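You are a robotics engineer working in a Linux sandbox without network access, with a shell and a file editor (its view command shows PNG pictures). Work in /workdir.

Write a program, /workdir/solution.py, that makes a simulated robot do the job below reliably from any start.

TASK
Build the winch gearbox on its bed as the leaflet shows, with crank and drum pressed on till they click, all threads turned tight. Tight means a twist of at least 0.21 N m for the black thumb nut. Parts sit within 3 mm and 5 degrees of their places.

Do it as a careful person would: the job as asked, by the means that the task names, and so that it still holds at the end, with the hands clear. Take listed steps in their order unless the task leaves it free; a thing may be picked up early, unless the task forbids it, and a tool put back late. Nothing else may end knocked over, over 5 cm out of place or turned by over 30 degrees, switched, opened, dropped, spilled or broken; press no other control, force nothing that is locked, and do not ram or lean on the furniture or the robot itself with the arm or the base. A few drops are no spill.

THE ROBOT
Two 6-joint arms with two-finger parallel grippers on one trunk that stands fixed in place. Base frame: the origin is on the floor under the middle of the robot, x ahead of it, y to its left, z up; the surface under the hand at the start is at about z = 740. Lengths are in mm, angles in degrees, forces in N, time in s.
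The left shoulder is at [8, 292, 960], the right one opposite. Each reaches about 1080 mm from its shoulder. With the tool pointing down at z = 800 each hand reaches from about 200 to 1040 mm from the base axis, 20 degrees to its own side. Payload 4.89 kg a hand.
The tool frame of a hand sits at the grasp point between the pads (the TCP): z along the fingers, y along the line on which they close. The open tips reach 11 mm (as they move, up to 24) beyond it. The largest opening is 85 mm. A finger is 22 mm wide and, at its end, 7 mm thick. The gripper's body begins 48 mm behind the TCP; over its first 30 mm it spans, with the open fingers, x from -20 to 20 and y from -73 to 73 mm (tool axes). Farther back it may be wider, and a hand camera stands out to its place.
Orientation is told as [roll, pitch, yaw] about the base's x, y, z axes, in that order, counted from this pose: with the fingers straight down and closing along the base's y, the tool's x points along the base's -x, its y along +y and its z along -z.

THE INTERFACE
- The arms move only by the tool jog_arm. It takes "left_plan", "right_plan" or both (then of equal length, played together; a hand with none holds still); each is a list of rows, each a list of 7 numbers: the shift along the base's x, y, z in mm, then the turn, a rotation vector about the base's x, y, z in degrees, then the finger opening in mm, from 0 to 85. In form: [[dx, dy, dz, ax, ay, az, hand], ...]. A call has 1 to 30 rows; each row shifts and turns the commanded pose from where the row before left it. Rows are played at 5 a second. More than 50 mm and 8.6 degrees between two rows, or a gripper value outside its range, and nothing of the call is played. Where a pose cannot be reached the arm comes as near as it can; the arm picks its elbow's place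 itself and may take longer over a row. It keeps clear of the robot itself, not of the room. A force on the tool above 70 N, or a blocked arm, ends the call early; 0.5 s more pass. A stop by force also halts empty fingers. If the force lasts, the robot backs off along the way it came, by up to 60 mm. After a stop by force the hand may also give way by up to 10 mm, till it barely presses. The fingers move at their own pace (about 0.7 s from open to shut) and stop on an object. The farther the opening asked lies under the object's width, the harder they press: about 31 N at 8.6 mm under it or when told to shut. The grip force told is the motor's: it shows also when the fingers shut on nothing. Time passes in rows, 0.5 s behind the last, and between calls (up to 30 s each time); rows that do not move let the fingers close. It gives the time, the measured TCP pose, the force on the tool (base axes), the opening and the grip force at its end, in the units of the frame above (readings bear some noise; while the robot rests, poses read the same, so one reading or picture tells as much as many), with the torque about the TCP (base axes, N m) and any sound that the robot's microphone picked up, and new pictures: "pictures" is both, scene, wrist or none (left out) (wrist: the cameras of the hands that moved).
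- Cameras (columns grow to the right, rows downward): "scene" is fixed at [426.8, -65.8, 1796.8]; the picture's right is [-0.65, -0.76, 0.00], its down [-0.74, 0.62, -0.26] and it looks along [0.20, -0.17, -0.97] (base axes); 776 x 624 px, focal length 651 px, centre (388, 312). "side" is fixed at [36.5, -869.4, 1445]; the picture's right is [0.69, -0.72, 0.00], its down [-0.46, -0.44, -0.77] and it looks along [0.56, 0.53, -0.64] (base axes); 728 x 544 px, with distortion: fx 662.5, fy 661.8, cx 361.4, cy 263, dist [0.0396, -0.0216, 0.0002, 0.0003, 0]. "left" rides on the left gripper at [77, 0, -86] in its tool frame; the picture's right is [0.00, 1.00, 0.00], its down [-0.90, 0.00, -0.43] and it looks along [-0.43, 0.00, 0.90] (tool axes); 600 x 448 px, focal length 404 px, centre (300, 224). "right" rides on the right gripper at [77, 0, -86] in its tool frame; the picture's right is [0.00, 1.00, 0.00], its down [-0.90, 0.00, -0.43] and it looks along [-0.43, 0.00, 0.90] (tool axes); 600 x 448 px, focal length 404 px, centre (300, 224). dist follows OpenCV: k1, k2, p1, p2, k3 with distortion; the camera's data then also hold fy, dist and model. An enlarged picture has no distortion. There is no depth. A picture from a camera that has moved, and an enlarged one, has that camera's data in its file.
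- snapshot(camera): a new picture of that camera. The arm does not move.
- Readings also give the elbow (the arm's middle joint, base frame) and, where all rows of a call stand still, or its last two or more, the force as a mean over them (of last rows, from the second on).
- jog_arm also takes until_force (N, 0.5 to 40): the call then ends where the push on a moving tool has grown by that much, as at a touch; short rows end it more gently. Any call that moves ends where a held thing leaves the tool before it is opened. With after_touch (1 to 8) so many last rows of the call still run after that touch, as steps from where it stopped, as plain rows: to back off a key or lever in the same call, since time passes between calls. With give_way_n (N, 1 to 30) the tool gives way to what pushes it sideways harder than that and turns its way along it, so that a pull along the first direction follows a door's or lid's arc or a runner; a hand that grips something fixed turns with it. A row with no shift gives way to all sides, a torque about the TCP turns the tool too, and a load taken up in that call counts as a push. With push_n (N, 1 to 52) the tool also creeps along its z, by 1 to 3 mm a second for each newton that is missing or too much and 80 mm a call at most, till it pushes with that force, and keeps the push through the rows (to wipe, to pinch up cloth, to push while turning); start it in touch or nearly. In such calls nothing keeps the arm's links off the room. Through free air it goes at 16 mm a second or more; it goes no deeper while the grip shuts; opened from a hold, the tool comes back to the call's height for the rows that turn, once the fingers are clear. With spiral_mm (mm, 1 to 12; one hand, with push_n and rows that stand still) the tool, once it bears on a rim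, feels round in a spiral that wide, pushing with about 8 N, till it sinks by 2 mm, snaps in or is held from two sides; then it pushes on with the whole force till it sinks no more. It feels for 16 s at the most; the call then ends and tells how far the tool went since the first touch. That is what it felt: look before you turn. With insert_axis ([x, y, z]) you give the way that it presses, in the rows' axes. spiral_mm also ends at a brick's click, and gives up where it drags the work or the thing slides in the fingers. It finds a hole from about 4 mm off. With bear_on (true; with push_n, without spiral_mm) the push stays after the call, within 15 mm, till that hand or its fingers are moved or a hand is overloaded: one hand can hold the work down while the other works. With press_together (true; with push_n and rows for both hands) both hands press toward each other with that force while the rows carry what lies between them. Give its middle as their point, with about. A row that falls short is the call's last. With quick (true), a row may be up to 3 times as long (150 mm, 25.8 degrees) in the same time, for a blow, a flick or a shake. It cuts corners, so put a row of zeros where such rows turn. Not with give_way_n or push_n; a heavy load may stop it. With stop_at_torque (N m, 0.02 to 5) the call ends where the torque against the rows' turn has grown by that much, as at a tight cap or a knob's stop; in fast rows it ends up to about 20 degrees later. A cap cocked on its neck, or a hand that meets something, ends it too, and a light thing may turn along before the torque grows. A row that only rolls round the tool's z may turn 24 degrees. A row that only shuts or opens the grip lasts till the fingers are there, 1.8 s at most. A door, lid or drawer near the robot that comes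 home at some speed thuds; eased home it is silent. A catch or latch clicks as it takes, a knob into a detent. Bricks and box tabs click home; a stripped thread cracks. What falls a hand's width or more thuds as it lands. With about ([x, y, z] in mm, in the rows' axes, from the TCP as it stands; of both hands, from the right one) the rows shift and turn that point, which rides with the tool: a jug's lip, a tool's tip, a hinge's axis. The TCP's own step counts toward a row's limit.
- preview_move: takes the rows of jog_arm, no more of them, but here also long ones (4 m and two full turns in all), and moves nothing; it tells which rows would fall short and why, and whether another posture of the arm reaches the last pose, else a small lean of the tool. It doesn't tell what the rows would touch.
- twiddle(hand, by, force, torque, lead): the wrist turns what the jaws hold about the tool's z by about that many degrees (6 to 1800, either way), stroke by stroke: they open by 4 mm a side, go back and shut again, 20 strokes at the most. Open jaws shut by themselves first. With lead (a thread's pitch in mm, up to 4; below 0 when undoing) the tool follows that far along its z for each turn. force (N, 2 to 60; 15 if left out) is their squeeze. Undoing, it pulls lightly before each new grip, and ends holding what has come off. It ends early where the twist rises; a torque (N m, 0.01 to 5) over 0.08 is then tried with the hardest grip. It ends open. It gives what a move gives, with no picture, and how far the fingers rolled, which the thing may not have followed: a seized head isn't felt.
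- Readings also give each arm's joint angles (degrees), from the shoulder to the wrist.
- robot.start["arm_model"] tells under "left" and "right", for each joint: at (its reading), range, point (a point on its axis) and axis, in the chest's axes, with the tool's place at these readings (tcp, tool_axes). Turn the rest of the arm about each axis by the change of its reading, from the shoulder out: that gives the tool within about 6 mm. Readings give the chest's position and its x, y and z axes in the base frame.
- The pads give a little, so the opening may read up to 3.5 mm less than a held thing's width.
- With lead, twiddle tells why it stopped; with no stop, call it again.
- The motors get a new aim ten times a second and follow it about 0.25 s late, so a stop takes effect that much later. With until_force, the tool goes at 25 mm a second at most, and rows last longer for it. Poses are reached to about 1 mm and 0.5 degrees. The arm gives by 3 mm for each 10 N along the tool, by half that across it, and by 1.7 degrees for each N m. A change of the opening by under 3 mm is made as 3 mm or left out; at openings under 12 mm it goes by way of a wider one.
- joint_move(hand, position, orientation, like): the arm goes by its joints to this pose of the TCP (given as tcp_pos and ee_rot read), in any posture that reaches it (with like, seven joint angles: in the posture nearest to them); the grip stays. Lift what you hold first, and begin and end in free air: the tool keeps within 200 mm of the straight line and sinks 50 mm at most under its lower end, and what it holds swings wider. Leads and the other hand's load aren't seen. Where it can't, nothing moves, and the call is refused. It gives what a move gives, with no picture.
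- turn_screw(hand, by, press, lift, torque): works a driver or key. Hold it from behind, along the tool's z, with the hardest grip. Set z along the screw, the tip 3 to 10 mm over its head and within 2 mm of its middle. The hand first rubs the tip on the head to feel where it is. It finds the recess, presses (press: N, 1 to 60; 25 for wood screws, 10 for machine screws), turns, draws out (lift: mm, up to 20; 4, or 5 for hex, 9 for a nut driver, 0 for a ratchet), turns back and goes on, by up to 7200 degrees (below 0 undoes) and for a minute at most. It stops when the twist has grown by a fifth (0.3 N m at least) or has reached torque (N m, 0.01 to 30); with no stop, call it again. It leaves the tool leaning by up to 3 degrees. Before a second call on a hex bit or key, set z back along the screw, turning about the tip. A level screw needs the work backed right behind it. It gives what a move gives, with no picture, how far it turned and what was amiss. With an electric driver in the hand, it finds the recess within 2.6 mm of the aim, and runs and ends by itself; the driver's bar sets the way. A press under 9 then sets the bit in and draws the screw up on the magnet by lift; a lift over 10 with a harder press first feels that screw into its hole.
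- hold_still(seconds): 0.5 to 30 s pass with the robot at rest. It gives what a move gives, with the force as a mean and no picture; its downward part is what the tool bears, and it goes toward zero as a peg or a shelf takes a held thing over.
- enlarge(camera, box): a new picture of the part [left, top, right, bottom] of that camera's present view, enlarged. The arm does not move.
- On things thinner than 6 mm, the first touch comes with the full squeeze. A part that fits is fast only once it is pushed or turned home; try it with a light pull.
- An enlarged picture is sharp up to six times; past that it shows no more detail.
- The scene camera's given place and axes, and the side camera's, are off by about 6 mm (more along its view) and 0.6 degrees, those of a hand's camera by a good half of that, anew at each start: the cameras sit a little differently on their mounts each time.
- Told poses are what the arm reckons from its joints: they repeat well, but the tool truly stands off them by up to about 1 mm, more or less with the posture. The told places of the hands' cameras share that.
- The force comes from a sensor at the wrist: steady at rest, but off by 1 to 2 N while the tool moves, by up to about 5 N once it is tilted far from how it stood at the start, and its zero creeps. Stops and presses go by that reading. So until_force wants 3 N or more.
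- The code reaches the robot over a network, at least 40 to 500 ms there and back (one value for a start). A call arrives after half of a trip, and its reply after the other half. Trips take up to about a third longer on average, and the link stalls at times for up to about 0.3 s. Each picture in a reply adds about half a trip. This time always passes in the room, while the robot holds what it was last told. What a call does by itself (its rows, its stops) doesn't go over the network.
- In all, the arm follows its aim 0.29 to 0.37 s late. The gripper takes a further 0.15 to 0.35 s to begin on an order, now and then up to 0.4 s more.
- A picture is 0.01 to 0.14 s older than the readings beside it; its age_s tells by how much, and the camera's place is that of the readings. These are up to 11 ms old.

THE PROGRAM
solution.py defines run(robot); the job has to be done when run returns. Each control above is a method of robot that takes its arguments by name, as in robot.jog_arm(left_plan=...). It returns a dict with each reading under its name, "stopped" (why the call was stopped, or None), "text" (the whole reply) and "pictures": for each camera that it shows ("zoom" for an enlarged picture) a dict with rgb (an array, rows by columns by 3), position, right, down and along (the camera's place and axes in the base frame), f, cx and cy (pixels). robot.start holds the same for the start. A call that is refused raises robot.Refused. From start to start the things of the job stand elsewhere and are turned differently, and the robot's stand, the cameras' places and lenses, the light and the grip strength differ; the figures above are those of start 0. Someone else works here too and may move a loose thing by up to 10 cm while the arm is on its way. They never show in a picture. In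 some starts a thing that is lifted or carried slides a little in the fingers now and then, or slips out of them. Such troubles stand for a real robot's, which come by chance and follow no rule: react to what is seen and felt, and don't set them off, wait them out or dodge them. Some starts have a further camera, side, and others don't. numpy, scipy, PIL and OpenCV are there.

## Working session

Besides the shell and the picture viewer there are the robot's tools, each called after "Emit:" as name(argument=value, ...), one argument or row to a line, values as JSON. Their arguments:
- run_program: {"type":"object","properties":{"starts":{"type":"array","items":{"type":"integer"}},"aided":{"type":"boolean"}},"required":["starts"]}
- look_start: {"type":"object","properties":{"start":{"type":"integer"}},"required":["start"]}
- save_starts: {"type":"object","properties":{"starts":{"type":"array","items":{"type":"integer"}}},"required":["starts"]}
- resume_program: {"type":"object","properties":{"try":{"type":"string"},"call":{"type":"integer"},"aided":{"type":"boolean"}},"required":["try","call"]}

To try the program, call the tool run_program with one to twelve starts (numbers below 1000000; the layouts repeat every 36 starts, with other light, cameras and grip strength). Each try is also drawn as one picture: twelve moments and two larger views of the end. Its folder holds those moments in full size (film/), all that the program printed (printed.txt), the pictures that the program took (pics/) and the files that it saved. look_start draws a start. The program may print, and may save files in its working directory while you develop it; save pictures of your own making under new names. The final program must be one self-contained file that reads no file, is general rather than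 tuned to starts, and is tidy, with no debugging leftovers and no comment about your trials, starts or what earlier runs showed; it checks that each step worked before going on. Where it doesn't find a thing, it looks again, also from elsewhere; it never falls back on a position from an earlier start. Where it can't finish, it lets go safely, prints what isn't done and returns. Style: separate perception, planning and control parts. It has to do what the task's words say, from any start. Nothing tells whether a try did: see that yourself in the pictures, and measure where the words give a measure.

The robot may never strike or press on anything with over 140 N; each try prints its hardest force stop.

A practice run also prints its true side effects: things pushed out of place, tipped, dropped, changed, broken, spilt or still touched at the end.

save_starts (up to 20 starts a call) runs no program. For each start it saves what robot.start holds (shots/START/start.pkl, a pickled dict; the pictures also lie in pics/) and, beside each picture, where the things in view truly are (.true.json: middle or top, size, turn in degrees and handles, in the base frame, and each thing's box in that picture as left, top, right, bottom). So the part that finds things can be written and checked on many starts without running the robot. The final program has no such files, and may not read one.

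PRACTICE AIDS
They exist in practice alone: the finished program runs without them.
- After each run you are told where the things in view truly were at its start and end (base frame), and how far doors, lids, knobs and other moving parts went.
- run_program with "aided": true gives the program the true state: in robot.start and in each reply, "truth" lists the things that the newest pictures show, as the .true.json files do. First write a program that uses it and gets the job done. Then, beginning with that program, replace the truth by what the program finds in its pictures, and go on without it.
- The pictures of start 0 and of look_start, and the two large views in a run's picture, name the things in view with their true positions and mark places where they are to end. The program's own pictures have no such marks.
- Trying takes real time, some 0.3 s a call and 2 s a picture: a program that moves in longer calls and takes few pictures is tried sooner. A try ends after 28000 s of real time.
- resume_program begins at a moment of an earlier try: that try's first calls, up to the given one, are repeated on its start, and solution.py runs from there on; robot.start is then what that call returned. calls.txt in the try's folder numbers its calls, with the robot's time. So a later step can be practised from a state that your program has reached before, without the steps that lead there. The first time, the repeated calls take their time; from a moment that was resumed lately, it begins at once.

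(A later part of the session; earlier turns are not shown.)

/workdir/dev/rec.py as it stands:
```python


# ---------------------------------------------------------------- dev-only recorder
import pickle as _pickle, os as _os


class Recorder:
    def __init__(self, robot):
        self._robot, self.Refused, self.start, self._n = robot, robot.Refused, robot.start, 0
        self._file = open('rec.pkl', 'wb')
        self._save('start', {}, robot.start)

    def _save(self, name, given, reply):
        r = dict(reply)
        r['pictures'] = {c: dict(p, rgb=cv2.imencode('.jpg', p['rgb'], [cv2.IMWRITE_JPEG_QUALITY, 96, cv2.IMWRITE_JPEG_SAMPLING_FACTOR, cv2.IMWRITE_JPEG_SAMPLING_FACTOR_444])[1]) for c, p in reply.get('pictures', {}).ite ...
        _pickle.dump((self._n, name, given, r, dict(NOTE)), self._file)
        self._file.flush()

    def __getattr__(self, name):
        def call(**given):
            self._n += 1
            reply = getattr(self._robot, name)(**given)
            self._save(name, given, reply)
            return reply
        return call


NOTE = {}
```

```bash
cd /workdir && ls -la . src dev && wc -l src/*.py && cat mk.sh
```

```text
.:
total 68
drwxr-xr-x  8 agent agent  4096 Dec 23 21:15 .
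drwxr-xr-x 22 root  root   4096 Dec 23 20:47 ..
drwxr-xr-x  2 agent agent  4096 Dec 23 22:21 dev
-rwxr-xr-x  1 agent agent   421 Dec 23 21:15 mk.sh
drwxr-xr-x  2 agent agent  4096 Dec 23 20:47 pics
drwxr-xr-x 28 agent agent  4096 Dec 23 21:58 runs
drwxr-xr-x 38 agent agent  4096 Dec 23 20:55 shots
-rw-r--r--  1 agent agent 32405 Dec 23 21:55 solution.py
drwxr-xr-x  2 agent agent  4096 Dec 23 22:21 src
drwxr-xr-x  3 agent agent  4096 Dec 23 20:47 start0

dev:
total 19520
drwxr-xr-x 2 agent agent    4096 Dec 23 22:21 .
drwxr-xr-x 8 agent agent    4096 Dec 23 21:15 ..
-rw-r--r-- 1 agent agent 2083273 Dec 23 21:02 bed.png
-rw-r--r-- 1 agent agent     842 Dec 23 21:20 cal009.pkl
-rw-r--r-- 1 agent agent    1433 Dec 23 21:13 colours.py
-rw-r--r-- 1 agent agent     841 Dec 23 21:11 geo.py
-rw-r--r-- 1 agent agent    5071 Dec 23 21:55 h_carry.py
-rw-r--r-- 1 agent agent    3739 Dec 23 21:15 h_collect.py
-rw-r--r-- 1 agent agent   10020 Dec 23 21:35 h_phys.py
-rw-r--r-- 1 agent agent    1142 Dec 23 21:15 load.py
-rw-r--r-- 1 agent agent 3049530 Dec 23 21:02 parts.png
-rw-r--r-- 1 agent agent     987 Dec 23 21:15 rec.py
-rw-r--r-- 1 agent agent 3550181 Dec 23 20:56 scenes0.png
-rw-r--r-- 1 agent agent 3591083 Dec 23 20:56 scenes1.png
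-rw-r--r-- 1 agent agent 3502661 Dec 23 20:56 scenes2.png
-rw-r--r-- 1 agent agent 3633723 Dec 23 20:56 scenes3.png
-rw-r--r-- 1 agent agent  486808 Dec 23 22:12 t.png
-rw-r--r-- 1 agent agent    2329 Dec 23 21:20 t_cal.py
-rw-r--r-- 1 agent agent    2299 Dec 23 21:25 t_find.py
-rw-r--r-- 1 agent agent    1657 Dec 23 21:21 t_geo.py
-rw-r--r-- 1 agent agent    2747 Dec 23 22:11 t_geo2.py
-rw-r--r-- 1 agent agent     635 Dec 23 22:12 t_geo3.py
-rw-r--r-- 1 agent agent    1007 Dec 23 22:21 t_plan.py

src:
total 92
drwxr-xr-x 2 agent agent  4096 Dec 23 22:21 .
drwxr-xr-x 8 agent agent  4096 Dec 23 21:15 ..
-rw-r--r-- 1 agent agent  3144 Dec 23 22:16 00_head.py
-rw-r--r-- 1 agent agent  8633 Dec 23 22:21 10_kit.py
-rw-r--r-- 1 agent agent 11291 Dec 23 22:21 20_views.py
-rw-r--r-- 1 agent agent 11740 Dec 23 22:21 22_find.py
-rw-r--r-- 1 agent agent 15620 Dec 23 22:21 30_plan.py
-rw-r--r-- 1 agent agent  7163 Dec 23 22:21 40_arm.py
-rw-r--r-- 1 agent agent  7350 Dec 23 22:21 45_scout.py
-rw-r--r-- 1 agent agent  8768 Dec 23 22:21 50_job.py
  110 src/00_head.py
  173 src/10_kit.py
  222 src/20_views.py
  223 src/22_find.py
  297 src/30_plan.py
  160 src/40_arm.py
  155 src/45_scout.py
  199 src/50_job.py
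 1539 total
#!/bin/bash
# mk.sh [harness]: builds solution.py from src/, with a dev harness appended if one is named
cd /workdir
python3 - "$@" <<'PY'
import glob, sys
text = "\n\n".join(open(f).read().rstrip("\n") + "\n" for f in sorted(glob.glob("src/*.py")))
if len(sys.argv) > 1:
    text += open("dev/rec.py").read() + "\n" + open(sys.argv[1]).read()
open("solution.py", "w").write(text)
compile(text, "solution.py", "exec")
PY
```

```bash
cd /workdir && cat src/00_head.py src/10_kit.py
```

```text
"""Builds the winch gearbox on its bed, in the order of the leaflet.

Units are mm, degrees and N; places are in the robot's base frame unless said otherwise.
The file has five parts: geometry, the kit, perception, planning, and control.
"""
import itertools
from collections import Counter
from dataclasses import dataclass, field
from functools import cache

import cv2
import numpy as np
from scipy.optimize import least_squares
from scipy.spatial import ConvexHull
from scipy.spatial.transform import Rotation


class Trouble(Exception):
    """Something did not go as planned; the text says what."""


# ======================================================================================
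# Geometry
# ======================================================================================

UP = np.array([0.0, 0.0, 1.0])
FINGERS_DOWN = np.diag([-1.0, 1.0, -1.0])


def turned(vector):
    """The rotation matrix of a rotation vector."""
    return Rotation.from_rotvec(np.asarray(vector, float), degrees=True).as_matrix()


def heading(degrees):
    """The level unit vector at that angle from x."""
    a = np.radians(degrees)
    return np.stack([np.cos(a), np.sin(a), np.zeros_like(a)], -1)


def bearing(vector):
    return float(np.degrees(np.arctan2(vector[1], vector[0])))


def wrapped(angle, period=360.0):
    return (angle + period / 2) % period - period / 2


def circle(radius, z=0.0, count=24, x=0.0):
    return radius * heading(np.arange(count) * 360.0 / count) + [x, 0.0, z]


def grid(*axes):
    """All combinations of the given values, one per row."""
    return np.stack(np.meshgrid(*axes, indexing="ij"), -1).reshape(-1, len(axes)).astype(float)


@dataclass
class Pose:
    at: np.ndarray
    axes: np.ndarray = field(default_factory=lambda: np.eye(3))

    @staticmethod
    def level(at, yaw=0.0):
        return Pose(np.array(at, float), turned(UP * yaw))

    @property
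    def yaw(self):
        return bearing(self.axes[:, 0])

    def __call__(self, points):
        return np.asarray(points, float) @ self.axes.T + self.at

    def __matmul__(self, other):
        return Pose(self(other.at), self.axes @ other.axes)

    def inverse(self):
        return Pose(-self.axes.T @ self.at, self.axes.T)

    def shifted(self, by):
        return Pose(self.at + by, self.axes)


def box(low, high):
    return grid(*zip(low, high))


def cylinder(radius, bottom, top, x=0.0, count=20):
    return np.vstack([circle(radius, bottom, count, x), circle(radius, top, count, x)])


# A stance is a tool pose written as [x, y, z, roll, lean, yaw]. The lean is a turn about the
# line on which the fingers close; a positive one raises the hand camera.
ROLL, LEAN, YAW = 3, 4, 5


def tool_axes(stances):
    return Rotation.from_euler("xyz", np.asarray(stances)[..., 3:], degrees=True).as_matrix() @ FINGERS_DOWN


def tool_pose(stance):
    return Pose(np.array(stance[:3], float), tool_axes(stance))


def stance_of(pose):
    return np.append(pose.at, Rotation.from_matrix(pose.axes @ FINGERS_DOWN).as_euler("xyz", degrees=True))


def raised(stances, by):
    return np.asarray(stances, float) + [0, 0, by, 0, 0, 0]
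# ======================================================================================
# The kit and the robot
# ======================================================================================

@dataclass(eq=False)
class Kind:
    """A kind of thing. A part's frame has z along its bore and its origin in the middle of its foot."""
    name: str
    colour: str
    bodies: list            # convex bodies that enclose it
    painted: list = None    # convex bodies that its colour fills, where these differ
    rings: list = ()        # round edges seen from above: (x, z, radius)
    width: float = 0.0      # between the fingers
    zone: tuple = (0, 0)    # the heights between which the fingers may hold it
    tips: float = 0.0       # the best height for the finger tips
    period: float = 0.0     # the turn after which it looks the same; 0 for round parts
    sides: tuple = (0,)     # the turns of the hand from which it can be held
    toothed: bool = False

    @property
    def height(self):
        return max(body[:, 2].max() for body in self.painted or self.bodies)


@dataclass(eq=False)
class Thing:
    kind: Kind
    pose: Pose

    @property
    def middle(self):
        return self.pose(UP * self.kind.height / 2)

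    @property
    def upright(self):
        return self.pose.axes[2, 2] > 0.995

    def bodies(self):
        return [self.pose(body) for body in self.kind.bodies]

    def painted(self):
        return [self.pose(body) for body in self.kind.painted or self.kind.bodies]


# The bed's frame lies on the bench under its middle, with x from CRANK to DRUM.
SHAFTS = 38.1 * np.array([-1.5, -0.5, 0.5, 1.5])
POSTS = np.array([-108.25, 108.25])
PLATE_TOP, BUSH_TOP, POST_TOP, AXLE_TOP, STUD_TOP = 10.0, 30.0, 61.0, 72.0, 85.0
BUSH_RINGS = [(0, BUSH_TOP - 0.6, 10.0), (0, BUSH_TOP, 5.4), (0, BUSH_TOP - 1.3, 4.1)]
RACK_SLOTS = np.array([-45.0, -15.0, 15.0, 45.0])
RACK_FLOOR = 5.0


def spacer(name, colour, height):
    rings = [(0, height - 0.4, 8.0), (0, height, 5.2), (0, height - 1.0, 4.2)]
    return Kind(name, colour, [cylinder(8, 0, height)], rings=rings, width=16, zone=(0, height), tips=2.5)


def shaft_rings(top):
    return [(0, top - 1.6, 7.6), (0, top, 6.1), (0, top, 4.3)]


def bridge_rings():
    holes = zip([*POSTS, *SHAFTS], [4.25, 4.25, 7.75, 4.25, 4.25, 7.75])
    return [ring for x, radius in holes for ring in ((x, 6.5, radius), (x, 8.0, radius + 1.5))]


WHEEL_RINGS = [(0, 8.0, 18.4), (0, 7.6, 22.0)]
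AXLE = Kind("axle", "steel", [cylinder(4, 0, 60)], [cylinder(3.6, 58.6, 60)], [(0, 60, 2.6), (0, 58.6, 4.0)],
            width=8, zone=(24, 58), tips=32)
SHORT_SPACER = spacer("short spacer", "blue", 10)
LONG_SPACER = spacer("long spacer", "orange", 20)
PINION = Kind("crank pinion", "yellow", [cylinder(15, 0, 9), cylinder(7.5, 9, 55)],
              [cylinder(12.5, 0, 8), cylinder(7.5, 8, 55)], shaft_rings(55),
              width=15, zone=(11, 53), tips=28, toothed=True)
DOUBLE_GEAR = Kind("double gear", "purple", [cylinder(27, 0, 8), cylinder(15, 8, 19)],
                   [cylinder(25, 0, 8), cylinder(13, 8, 19)], [(0, 19, 4.25), (0, 19, 9.2)] + WHEEL_RINGS,
                   width=29, zone=(9, 19), tips=10.5, toothed=True)
DRUM_GEAR = Kind("drum gear", "teal", [cylinder(27, 0, 8), cylinder(7.5, 8, 35)],
                 [cylinder(25, 0, 8), cylinder(7.5, 8, 35)], shaft_rings(35) + WHEEL_RINGS,
                 width=15, zone=(11, 33), tips=12, toothed=True)
BRIDGE = Kind("bridge", "grey", [box([-124, -15, 0], [124, 15, 8])], rings=bridge_rings(),
              width=30, zone=(0, 8), tips=-2, period=180)
NUT = Kind("thumb nut", "black", [cylinder(14.8, 3, 14), cylinder(10, 0, 3)], rings=[(0, 14, 4.3), (0, 14, 14.5)],
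           width=29, zone=(3, 14), tips=3)
CRANK_BODY = [cylinder(12, 0, 22), box([0, -6.5, 14], [32, 6.5, 20])]
CRANK = Kind("crank", "yellow", CRANK_BODY + [cylinder(5, 20, 40, x=26)], CRANK_BODY, [(0, 22, 11.7), (26, 39.5, 4.6)],
             width=24, zone=(0, 22), tips=3, period=360, sides=(0, 180, 25, -25, 155, -155))
DRUM = Kind("drum", "teal", [cylinder(21, 0, 3), cylinder(13.5, 3, 25), cylinder(21, 25, 28)], rings=[(0, 28, 20.8)],
            width=42, zone=(0, 28), tips=1.5)

RACK = Kind("axle rack", "wood", [box([-62, -18, 0], [62, 18, 22])])
REST = Kind("bridge rest", "wood", [box([x - 7, -24, 0], [x + 7, 24, 12]) for x in (-82, 82)])
# The leaflet's frame lies in the middle of its front edge, with x away from the reader.
LEAFLET = Kind("leaflet", "paper", [np.array([[x, y, z] for y in (-210, 210)
                                              for x, z in ((0, 0), (193, 0), (193, 265))], float)])
PLATE = Kind("bed", "slate", [box([-137, -43, 0], [137, 43, PLATE_TOP])])
BED = ([PLATE]
       + [Kind("bush", colour, [cylinder(10, PLATE_TOP, BUSH_TOP, x)])
          for x, colour in zip(SHAFTS, ("yellow", "grey", "grey", "teal"))]
       + [Kind("label", colour, [box([x - 27, -40, PLATE_TOP - 1], [x + 27, -21, PLATE_TOP])])
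          for x, colour in ((-57, "yellow"), (57, "teal"))]
       + [Kind("post", "steel", [cylinder(8, PLATE_TOP, POST_TOP, x), cylinder(4, POST_TOP, STUD_TOP, x)])
          for x in POSTS])


@dataclass
class Seat:
    """Where a part belongs on the bed, with the heights of its foot on the way there."""
    title: str
    kind: Kind
    x: float
    entry: float          # where it meets its hole or pin
    rest: float           # how far it slides on
    home: float = None    # where it ends when screwed or pressed

    def pose(self, bed, z):
        return bed @ Pose.level([self.x, 0, z])


STEPS = ([Seat(f"axle {k + 1}", AXLE, x, BUSH_TOP, 12) for k, x in enumerate(SHAFTS)]
         + [Seat("short spacer", SHORT_SPACER, SHAFTS[2], AXLE_TOP, BUSH_TOP),
            Seat("long spacer", LONG_SPACER, SHAFTS[3], AXLE_TOP, BUSH_TOP),
            Seat("crank pinion", PINION, SHAFTS[0], AXLE_TOP, BUSH_TOP),
            Seat("first double gear", DOUBLE_GEAR, SHAFTS[1], AXLE_TOP, BUSH_TOP),
            Seat("second double gear", DOUBLE_GEAR, SHAFTS[2], AXLE_TOP, BUSH_TOP + 10),
            Seat("drum gear", DRUM_GEAR, SHAFTS[3], AXLE_TOP, BUSH_TOP + 20),
            Seat("bridge", BRIDGE, 0, STUD_TOP, POST_TOP)]
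         + [Seat(f"thumb nut {k + 1}", NUT, x, STUD_TOP, 77, 69) for k, x in enumerate(POSTS)]
         + [Seat("drum", DRUM, SHAFTS[3], STUD_TOP, 72, 71), Seat("crank", CRANK, SHAFTS[0], STUD_TOP, 72, 71)])
KIT = Counter(seat.kind for seat in STEPS)
THREAD_PITCH, NUT_TORQUE = 1.25, 0.3

# Hue, its spread, and the ranges of saturation and value, after white_balance.
COLOURS = {
    "blue": [(224, 26, (0.3, 2), (0.15, 2))],
    "orange": [(19, 9, (0.68, 2), (0.22, 2))],
    "yellow": [(49, 11, (0.58, 2), (0.3, 2))],
    "purple": [(322, 28, (0.14, 2), (0.1, 2))],
    "teal": [(165, 22, (0.25, 2), (0.12, 2))],
    "red": [(0, 12, (0.5, 2), (0.2, 2))],
    "black": [(0, 200, (-1, 0.28), (-1, 0.6)), (0, 200, (-1, 2), (-1, 0.17))],
    "grey": [(0, 200, (-1, 0.24), (0.38, 2))],
    "steel": [(0, 200, (-1, 0.3), (0.35, 2))],
    "paper": [(0, 200, (-1, 0.2), (0.5, 2))],
    "slate": [(0, 200, (-1, 0.3), (0.15, 0.5))],
    "wood": [(30, 12, (0.24, 0.68), (0.2, 2))],
}

BENCH_TOP = 740.0
SHOULDERS = {"left": np.array([60.0, 420.0, 960.0]), "right": np.array([60.0, -420.0, 960.0])}
WRIST_OFFSETS = {"left": -134.0, "right": 134.0}
UPPER_ARM, FOREARM, WRIST_LINK, HAND_LENGTH = 425.0, 392.2, 100.0, 242.0
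PARKED = {"left": np.array([420.0, 480.0, 1120.0, 0, 0, 0]), "right": np.array([450.0, -600.0, 1120.0, 0, 0, 0])}
CAMERA_AT, CAMERA_TILT = np.array([77.0, 0.0, -86.0]), 25.5
FULL_OPENING, PAD_HALF_WIDTH, PAD_LENGTH = 85.0, 11.0, 37.0
WRIST_BODIES = [cylinder(42, -290, -80), box([58, -22, -133], [114, 22, -77]), box([30, -12, -125], [60, 12, -95])]


def tip_depth(opening):
    """How far the finger tips reach beyond the TCP."""
    return np.interp(opening, [0, 12, 25, 40, 60, 85], [24.0, 24.3, 23.9, 22.6, 19.0, 11.0])


def finger_bodies(opening, margin=0.0):
    """Pads, links and palm in the tool frame."""
    inner, tip = opening / 2 - margin, tip_depth(opening) + margin
    wide, span = PAD_HALF_WIDTH + margin, 63 + opening / 8
    pad = np.vstack([box([-wide, inner, tip], [wide, inner + 8 + 2 * margin, tip]),
                     box([-wide, inner, tip - 40], [wide, inner + 20 + 2 * margin, tip - 40])])
    link = np.vstack([box([-wide - 3, inner + 2, tip - 36], [wide + 3, inner + 28, tip - 36]),
                      box([-wide - 9, min(inner, 8), -55], [wide + 9, span, -55])])
    return [body * [1, side, 1] for body in (pad, link) for side in (1, -1)] + [box([-21, -span, -80], [21, span, -48])]
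```

```bash
cd /workdir && cat src/20_views.py
```

```text
# ======================================================================================
# Perception: pictures
# ======================================================================================

WOOD = np.array([140.0, 108.0, 72.0])
NEUTRALS = {"black", "grey", "steel", "paper", "slate"}


def camera_pose(picture):
    axes = np.column_stack([picture["right"], picture["down"], picture["along"]])
    return Pose(np.array(picture["position"], float), Rotation.from_matrix(axes).as_matrix())


def project(picture, camera, points):
    local = (np.asarray(points, float) - camera.at) @ camera.axes
    return local[..., :2] / np.maximum(local[..., 2:], 1.0) * picture["f"] + [picture["cx"] - 0.5, picture["cy"] - 0.5]


def white_balance(rgb, otherwise):
    """Gains that give the bench top its known colour, if the picture shows enough of it."""
    hue, sat, val = cv2.split(cv2.cvtColor(rgb.astype(np.float32) / 255, cv2.COLOR_RGB2HSV))
    wood = (hue > 12) & (hue < 55) & (sat > 0.18) & (sat < 0.7) & (val > 0.2)
    return WOOD / np.median(rgb[wood], 0) if wood.mean() > 0.15 else otherwise


def band(values, low, high, soft):
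    """1 between low and high, fading to 0 over the given width at both ends."""
    return np.clip(np.minimum(values - low, high - values) / soft + 0.5, 0, 1)


class View:
    """A hand camera's picture. The mount is the camera's true pose in the frame of its told one;
    `fingers` holds the convex bodies of the hand."""

    def __init__(self, picture, mount, gains, fingers):
        self.picture, self.fingers, self._maps = picture, fingers, {}
        self.rgb = picture["rgb"].astype(np.float32) * np.float32(gains / 255)
        self.shape = self.rgb.shape[:2]
        self.remount(mount)

    def remount(self, mount):
        self.camera = camera_pose(self.picture) @ mount
        self.clear = 1 - self.outline(self.fingers).astype(np.float32)

    def project(self, points):
        return project(self.picture, self.camera, points)

    def on_plane(self, pixels, z):
        flat = (np.asarray(pixels, float) + 0.5 - [self.picture["cx"], self.picture["cy"]]) / self.picture["f"]
        rays = np.concatenate([flat, np.ones_like(flat[..., :1])], -1) @ self.camera.axes.T
        return self.camera.at + rays * (z - self.camera.at[2]) / rays[..., 2:]

    def depth(self, points):
        return (points - self.camera.at) @ self.camera.axes[:, 2]

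    def scale(self, point):
        """Pixels per mm at that place."""
        return self.picture["f"] / max(self.depth(point), 1.0)

    def sample(self, image, points):
        pixels = self.project(points).astype(np.float32)
        rows = pixels.reshape(-1, pixels.shape[-2], 2)
        values = np.concatenate([cv2.remap(image, rows[k:k + 30000], None, cv2.INTER_LINEAR)
                                 for k in range(0, len(rows), 30000)])
        return values.reshape(pixels.shape[:-1] + image.shape[2:])

    def outline(self, bodies, window=None):
        """The mask of convex bodies, in the whole picture or in [left, top, right, bottom]."""
        left, top, right, bottom = window or (0, 0, self.shape[1], self.shape[0])
        mask = np.zeros((bottom - top, right - left), np.uint8)
        for body in bodies:
            ahead = self.depth(body) - 25
            front = ahead > 0
            if front.any():
                share = ahead[front, None] / (ahead[front, None] - ahead[~front])
                cut = body[front, None] + share[..., None] * (body[~front] - body[front, None])
                pixels = self.project(np.vstack([body[front], cut.reshape(-1, 3)])) - [left, top]
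                cv2.fillConvexPoly(mask, cv2.convexHull(np.round(pixels * 16).astype(np.int32)), 1, shift=4)
        return mask

    def clear_of(self, things, colour, point):
        """The clear part of the picture, less the things of like colour and those before the point."""
        alike = NEUTRALS if colour in NEUTRALS else {colour}
        bodies = [body for thing in things for body in thing.bodies() if thing.kind.colour in alike
                  or (body[:, 2].max() > point[2] and self.depth(body.mean(0)) < self.depth(point))]
        return self.clear * (1 - self.outline(bodies))

    def smooth(self, sigma):
        """The picture's square root, blurred by so many pixels."""
        key = round(max(sigma, 0.6), 1)
        if key not in self._maps:
            self._maps[key] = cv2.GaussianBlur(np.sqrt(self.rgb), (0, 0), key)
        return self._maps[key]

    def colour(self, name):
        """How much each pixel looks like that colour, from 0 to 1."""
        if name not in self._maps:
            hue, sat, val = cv2.split(cv2.cvtColor(cv2.GaussianBlur(self.rgb, (0, 0), 0.7), cv2.COLOR_RGB2HSV))
            total = np.zeros(self.shape, np.float32)
            for middle, spread, sats, vals in COLOURS[name]:
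                total = np.maximum(total, band(wrapped(hue - middle), -spread, spread, 6)
                                   * band(sat, *sats, 0.06) * band(val, *vals, 0.05))
            self._maps[name] = total.astype(np.float32)
        return self._maps[name]


def climb(score, start, steps, rounds=4, reach=2):
    """Coarse-to-fine search for the values with the best score, which takes rows of values."""
    best, steps = np.array(start, float), np.array(steps, float)
    offsets = grid(*[np.arange(-reach, reach + 1) if step else [0] for step in steps])
    for _ in range(rounds):
        for _ in range(4):
            winner = offsets[np.argmax(score(best + offsets * steps))]
            best = best + winner * steps
            if np.abs(winner).max() < reach:
                break
        steps = steps / 2
    return best


# ======================================================================================
# Perception: fitting round edges
# ======================================================================================

class Rings:
    """The round edges (x, z, radius) of something in a given pose. It is tried out in other places
    by rows [dx, dy, dz, turn about its own z]."""

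    def __init__(self, rings, pose, count=36):
        self.pose = pose
        self.points = np.vstack([circle(radius, z, count, x) for x, z, radius in rings])
        self.normals = np.tile(circle(1.0, count=count), (len(rings), 1))

    def placed(self, rows, outward):
        points = self.points + outward * self.normals
        along, across = heading(rows[:, 3])[:, None], heading(rows[:, 3] + 90)[:, None]
        return self.pose(points[:, :1] * along + points[:, 1:2] * across + points[:, 2:] * UP) + rows[:, None, :3]

    def steps(self, view, rows, width, outward=0.0):
        """The colour step across each edge point; 0 where it is hidden."""
        outer, inner = self.placed(rows, outward + width), self.placed(rows, outward - width)
        image = view.smooth(0.6 * width * view.scale(self.pose.at))
        step = np.linalg.norm(view.sample(image, outer) - view.sample(image, inner), axis=-1)
        return step * (view.sample(view.clear, outer) > 0.99) * (view.sample(view.clear, inner) > 0.99)

    def score(self, view, rows, width=None):
        width = width or max(0.25, 0.7 / view.scale(self.pose.at))
        return np.sqrt(self.steps(view, rows, width) + 0.01).mean(-1)

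    def support(self, view, row):
        """The share of the visible edge points at which the picture has its strongest step close by."""
        width = max(0.3, 0.8 / view.scale(self.pose.at))
        steps = np.array([self.steps(view, row[None], width, k * width)[0] for k in range(-3, 4)])
        found = (np.abs(steps.argmax(0) - 3) <= 1) & (steps.max(0) > 0.025)
        return found.sum() / max(np.count_nonzero(steps[3]), 0.4 * len(found))

    def moved(self, row):
        return (self.pose @ Pose.level([0, 0, 0], row[3])).shifted(row[:3])


def fit_rings(view, rings, guess, reach, turning=False):
    """Shifts a pose sideways, and turns it if asked, till its rings lie on edges.
    Gives the pose and how well the picture supports it."""
    edges, step = Rings(rings, guess), max(0.5, reach / 12)
    swing = np.degrees(1.3 / np.abs(edges.points[:, 0]).max()) if turning else 0.0
    span = np.arange(-reach, reach + 0.01, step)
    rows = grid(span, span, [0], swing * np.arange(-3, 4) if turning else [0])
    row = rows[np.argmax(edges.score(view, rows, step))]
    row = climb(lambda rows: edges.score(view, rows), row, [step / 2, step / 2, 0, swing / 2])
    return edges.moved(row), edges.support(view, row)


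def sight_held(view, kind, tool, hold):
    """The part's pose in the tool frame after any slide along the pads."""
    edges, slides = Rings(kind.rings, tool @ hold), np.column_stack([tool.axes[:, ::2].T, [0, 0]])
    span = np.arange(-9, 9.1, 0.5)
    shifts = grid(span, span)
    shift = shifts[np.argmax(edges.score(view, shifts @ slides, 0.5) - 0.001 * np.linalg.norm(shifts, axis=1))]
    shift = climb(lambda rows: edges.score(view, rows @ slides), shift, [0.25, 0.25])
    before, after = (view.project(edges.placed(row[None], 0)).mean((0, 1)) for row in (np.zeros(4), shift @ slides))
    slid = np.linalg.norm(after - before) / view.scale(edges.pose.at) > 1.2
    return hold.shifted([shift[0], 0, shift[1]]) if slid and edges.support(view, shift @ slides) > 0.45 else hold


def sight_on_pin(views, kind, pose, rises):
    """By which of the rises the part sits over this pose; None if it is not on that upright line."""
    edges, rows = Rings(kind.rings, pose), grid([0], [0], rises, [0])
    row = rows[np.argmax(sum(edges.score(view, rows, 0.6) for view in views))]
    supports = [fit_rings(view, kind.rings, edges.moved(row), 1.0, kind.period > 0)[1] for view in views]
    return row[2] if np.median(supports) > 0.45 else None


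def calibrate(views, bed, bed_known):
    """How the hand camera truly sits and, unless known, where the bed is, from views of its bushes."""
    row_of_bushes = [(x, z, radius) for x in SHAFTS for _, z, radius in BUSH_RINGS]
    values = np.zeros(10)
    weights = np.array([0.03] * 3 + [0.3] * 3 + ([100.0] * 4 if bed_known else [0.001, 0.001, 1.0, 0.001]))

    def poses(values):
        return Pose(values[:3], turned(values[3:6])), (bed @ Pose.level([0, 0, 0], values[9])).shifted(values[6:9])

    def misses(values):
        mount, place = poses(values)
        errors = [(project(view.picture, camera_pose(view.picture) @ mount, place([x, 0, BUSH_TOP])) - pixel)
                  / view.scale(bed.at) for view, x, pixel in sightings]
        return np.append(errors, weights * values)

    for reach in (15.0, 15.0, 2.0):
        mount, place = poses(values)
        sightings = []
        for view in views:
            view.remount(mount)
            whole, _ = fit_rings(view, row_of_bushes, place, reach)
            for x in SHAFTS:
                bush, support = fit_rings(view, BUSH_RINGS, Pose.level(whole([x, 0, 0])), 2.5)
                if support > 0.42:
                    sightings.append((view, x, view.project(bush([0, 0, BUSH_TOP]))))
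        fit = least_squares(misses, values, loss="soft_l1", f_scale=0.3)
        values = fit.x
    if len(sightings) < 2.5 * len(views) or np.median(np.abs(fit.fun[:-10])) > 0.3:
        raise Trouble("the bushes are not seen well enough")
    return poses(values)
```

```bash
cd /workdir && cat src/22_find.py
```

```text
# ======================================================================================
# Perception: flat things, in maps of the bench seen from above
# ======================================================================================

class Chart:
    """Several views laid over each other on level planes of a part of the bench."""

    def __init__(self, views, low, high, step=2.0):
        self.views, self.low, self.step = views, np.array(low[:2], float), step
        self.xs, self.ys = (np.arange(a, b, step) for a, b in zip(low[:2], high[:2]))

    def layer(self, picture_of, z):
        """The mean over the views of picture_of(view) at that height, and where any view sees it."""
        points = grid(self.xs, self.ys, [z]).reshape(len(self.xs), len(self.ys), 3)
        weights = [view.sample(view.clear, points) for view in self.views]
        total = sum(w * view.sample(picture_of(view), points) for w, view in zip(weights, self.views))
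        weight = sum(weights)
        return (total / np.maximum(weight, 1e-3)).astype(np.float32), (weight > 0.5).astype(np.float32)

    def colour(self, name, z):
        return self.layer(lambda view: view.colour(name), z)

    def mean(self, layer, bodies, yaw, unseen):
        """At every place, the layer's mean under the bodies' footprint turned by yaw."""
        values, seen = layer
        half = int(max(np.linalg.norm(body[:, :2], axis=1).max() for body in bodies) / self.step) + 2
        kernel = np.zeros((2 * half + 1, 2 * half + 1), np.uint8)
        for body in bodies:
            corners = Pose.level([0, 0, 0], yaw)(body)[:, 1::-1] / self.step + half
            cv2.fillConvexPoly(kernel, cv2.convexHull(np.round(corners * 16).astype(np.int32)), 1, shift=4)
        filled = (values - unseen) * seen
        return cv2.filter2D(filled, -1, np.float32(kernel / kernel.sum()), borderType=cv2.BORDER_CONSTANT) + unseen

    def best(self, score_at, yaws, z):
        """The level pose with the highest score; score_at(yaw) gives a map of scores."""
        top = (-np.inf, None)
        for yaw in yaws:
            scores = score_at(yaw)
            i, j = np.unravel_index(np.argmax(scores), scores.shape)
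            if scores[i, j] > top[0]:
                top = (float(scores[i, j]), Pose.level([self.xs[i], self.ys[j], z], yaw))
        return top[1], top[0]


def patch(x0, x1, y0, y1):
    return box([x0, y0, 0], [x1, y1, 0])


def frame_around(half_x, half_y, gap=2.0, width=6.0):
    x, y = half_x + gap, half_y + gap
    return [patch(-x, x, y, y + width), patch(-x, x, -y - width, -y),
            patch(x, x + width, -y, y), patch(-x - width, -x, -y, y)]


def find_bed(views, table):
    """The bed by its dark plate and its yellow and green bushes; x runs from CRANK to DRUM."""
    chart = Chart(views, [250, -800], [1150, 300], 3.0)
    plate = chart.colour("slate", table + PLATE_TOP)
    yellow, teal = (chart.colour(name, table + BUSH_TOP) for name in ("yellow", "teal"))

    def score(yaw):
        bushes = np.minimum(chart.mean(yellow, [circle(9, x=SHAFTS[0])], yaw, 0),
                            chart.mean(teal, [circle(9, x=SHAFTS[3])], yaw, 0))
        return bushes + chart.mean(plate, [patch(-134, 134, -40, 40)], yaw, 0.3)

    pose, _ = chart.best(score, np.arange(-180, 180, 3), table)
    pose, quality = chart.best(score, pose.yaw + np.arange(-3, 3.1, 0.5), table)
    return pose if quality > 0.9 else None


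def find_leaflets(views, bed):
    """The leaflets that stand behind the bed, by the white margin along their front edge."""
    chart = Chart(views, bed.at + [80, -700, 0], bed.at + [420, 1100, 0], 3.0)
    paper, wood = (chart.colour(name, bed.at[2]) for name in ("paper", "wood"))
    free, found = np.ones((len(chart.xs), len(chart.ys)), np.float32), []

    def score(yaw):
        ends = [patch(0, 12, 214, 240), patch(0, 12, -240, -214)]
        return free * (chart.mean(paper, [patch(2, 9, -208, 208)], yaw, 0.45)
                       + chart.mean(wood, [patch(-12, -3, -208, 208)], yaw, 0.6)
                       + 0.3 * chart.mean(wood, ends, yaw, 0.6))

    for _ in range(2):
        pose, quality = chart.best(score, np.arange(-16, 17, 1.0), bed.at[2])
        if quality > 1.55:
            found.append(Thing(LEAFLET, pose))
            free[:, np.abs(chart.ys - pose.at[1]) < 420] = 0
    return found


def find_clutter(views, bed):
    """Boxes round the neighbour's red tray and orange model."""
    chart = Chart(views, bed.at + [-330, 380, 0], bed.at + [230, 900, 0], 4.0)
    found = []
    for colour, height, margin in (("red", 36.0, 4.0), ("orange", 112.0, 12.0)):
        mask = (chart.colour(colour, bed.at[2] + height - 4)[0] > 0.6).astype(np.uint8)
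        _, _, stats, _ = cv2.connectedComponentsWithStats(cv2.morphologyEx(mask, cv2.MORPH_OPEN, np.ones((3, 3))))
        for j, i, dj, di, area in stats[1:]:
            if area * chart.step ** 2 > 1500:
                low = [chart.xs[i] - margin, chart.ys[j] - margin, 0]
                high = [chart.xs[i + di - 1] + margin, chart.ys[j + dj - 1] + margin, height + margin]
                found.append(Thing(Kind("clutter", colour, [box(low, high)]), Pose.level(UP * bed.at[2])))
    return found


def find_bridge(chart, z):
    """The bridge lying level with its underside at z."""
    grey = chart.colour("grey", z + BRIDGE.height)

    def score(yaw):
        return chart.mean(grey, [patch(-122, 122, -13, 13)], yaw, 0.3) - chart.mean(grey, frame_around(124, 15), yaw, 0.3)

    pose, _ = chart.best(score, np.arange(-180, 0, 4), z)
    pose, quality = chart.best(score, pose.yaw + np.arange(-3, 3.1, 1), z)
    return pose if quality > 0.5 else None


def find_rack(chart, table, axles):
    """The rack by its light top and the ends of the axles in it. Gives it and the filled slots."""
    top, ends = table + RACK.height, table + RACK_FLOOR + AXLE.height
    light = chart.layer(lambda view: np.log(view.rgb[..., 0] + 0.02), top)
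    level = float(np.median(light[0][light[1] > 0]))
    wood, steel = chart.colour("wood", top), chart.colour("steel", ends)
    dots = chart.mean(steel, [circle(2.5)], 0, 0) - 1.5 * chart.mean(steel, frame_around(5, 5, 1, 3), 0, 0)
    dots = (cv2.dilate(np.clip(dots, 0, 0.5), np.ones((3, 3))), steel[1])

    def score(yaw):
        inside = [patch(-60, 60, -16, 16)]
        contrast = chart.mean(light, inside, yaw, level) - chart.mean(light, frame_around(62, 18, 1, 5), yaw, level)
        heads = chart.mean(dots, [circle(1.0, x=x) for x in RACK_SLOTS], yaw, 0)
        return (np.minimum(contrast, 0.35) + heads * 2 / max(axles, 2)) * (chart.mean(wood, inside, yaw, 0.5) > 0.7)

    pose, _ = chart.best(score, np.arange(-180, 0, 4), table)
    pose, quality = chart.best(score, pose.yaw + np.arange(-3, 3.1, 1), table)
    cells = [np.round((pose([x, 0, 0])[:2] - chart.low) / chart.step).astype(int) for x in RACK_SLOTS]
    heads = [dots[0][np.clip(i, 0, len(chart.xs) - 1), np.clip(j, 0, len(chart.ys) - 1)] for i, j in cells]
    filled = sorted(k for k in np.argsort(heads)[::-1][:axles] if heads[k] > 0.1)
    return (pose, filled) if quality > 0.3 else (None, [])


# ======================================================================================
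# Perception: small parts, by their outlines
# ======================================================================================

def match_outline(view, clear, kind, pose, reach):
    """Shifts the pose by up to `reach` so that the part's outline covers its colour best.
    The score is the colour's share inside the outline less its share just outside."""
    middle = pose([0, 0, kind.height / 2])
    scale, bodies = view.scale(middle), Thing(kind, pose).painted()
    rim, shift = max(int(3.5 * scale), 2), int(reach * scale) + 1
    pixels = view.project(np.vstack(bodies))
    (left, top), (right, bottom) = pixels.min(0).astype(int) - rim - 1, pixels.max(0).astype(int) + rim + 3
    if right - left > 1500 or bottom - top > 1500:
        return pose, 0.0
    inside = view.outline(bodies, (left, top, right, bottom))
    around = cv2.dilate(inside, cv2.getStructuringElement(cv2.MORPH_ELLIPSE, (2 * rim + 1,) * 2)) - inside
    size, origin = (right - left + 2 * shift, bottom - top + 2 * shift), np.float32([[1, 0, shift - left], [0, 1, shift - top]])
    seen, colour = (cv2.warpAffine(image, origin, size) for image in (clear, clear * view.colour(kind.colour)))
    shares = []
    for mask in (inside, around):
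        mask = np.float32(mask / max(mask.sum(), 1))
        visible = cv2.matchTemplate(seen, mask, cv2.TM_CCORR)
        shares.append(cv2.matchTemplate(colour, mask, cv2.TM_CCORR) / np.maximum(visible, 0.75))
    _, score, _, place = cv2.minMaxLoc(shares[0] - shares[1])
    moved = view.on_plane(view.project(middle) + place - shift, middle[2])
    return pose.shifted(moved - middle), float(score)


def colour_spots(view, clear, kind, table):
    """Pixels in the middle of patches of the part's colour that are about its size."""
    radius = min(np.linalg.norm(kind.bodies[0][0, :2]), 15.0)
    size = radius * view.scale(view.on_plane(np.array(view.shape[::-1]) / 2, table))
    colour = clear * view.colour(kind.colour)
    dense = cv2.GaussianBlur(colour, (0, 0), 0.8 * size) - cv2.GaussianBlur(colour, (0, 0), 2.5 * size)
    peaks = (dense >= cv2.dilate(dense, np.ones((int(2 * size) + 1,) * 2))) & (dense > 0.12)
    rows, columns = np.nonzero(peaks)
    return np.column_stack([columns, rows])[np.argsort(-dense[rows, columns])[:8]]


def find_upright(view, kind, table, known):
    """Places in this view where such a part may stand, with their scores."""
    clear = view.clear * (1 - view.outline([body for thing in known for body in thing.bodies()]))
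    found = []
    for pixel in colour_spots(view, clear, kind, table):
        pose = Pose.level(view.on_plane(pixel, table + kind.height / 2) - UP * kind.height / 2)
        for turns, reach in ((np.arange(0, 360, 20), 14), (np.arange(-12, 13, 4), 3)):
            pose, score = max((match_outline(view, clear, kind, pose @ Pose.level([0, 0, 0], turn), reach)
                               for turn in (turns if kind.period else [0])), key=lambda match: match[1])
        if score > 0.58:
            found.append((score, Thing(kind, pose)))
    return found


def find_parts(views, kinds, table, known):
    """The best places for the standing parts of these kinds, no two on one spot."""
    matches = [match for kind in kinds for view in views for match in find_upright(view, kind, table, known)]
    found = []
    for _, thing in sorted(matches, key=lambda match: -match[0]):
        apart = all(np.linalg.norm((other.pose.at - thing.pose.at)[:2]) > 24 for other in found)
        if apart and sum(other.kind is thing.kind for other in found) < KIT[thing.kind]:
            found.append(thing)
    return found


def find_bare_spots(chart, table):
    """Places with bare bench top all round."""
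    wood, seen = chart.colour("wood", table)
    size = 2 * int(45 / chart.step) + 1
    bare = cv2.blur(wood * seen, (size, size), borderType=cv2.BORDER_CONSTANT) > 0.88
    return grid(chart.xs[::6], chart.ys[::6], [table])[bare[::6, ::6].ravel()]


def sight(view, thing, others):
    """The exact pose of a thing that was seen about there before; None if it is gone."""
    kind = thing.kind
    pose, score = match_outline(view, view.clear_of(others, kind.colour, thing.middle), kind, thing.pose, 12)
    if not thing.upright:
        return pose if score > 0.4 else None
    for guess, reach in [(pose, 3.0)] * (score > 0.4) + [(thing.pose, 8.0)]:
        pose, support = fit_rings(view, kind.rings, guess, reach, kind.period > 0)
        if support > 0.55:
            return pose
    return None
```

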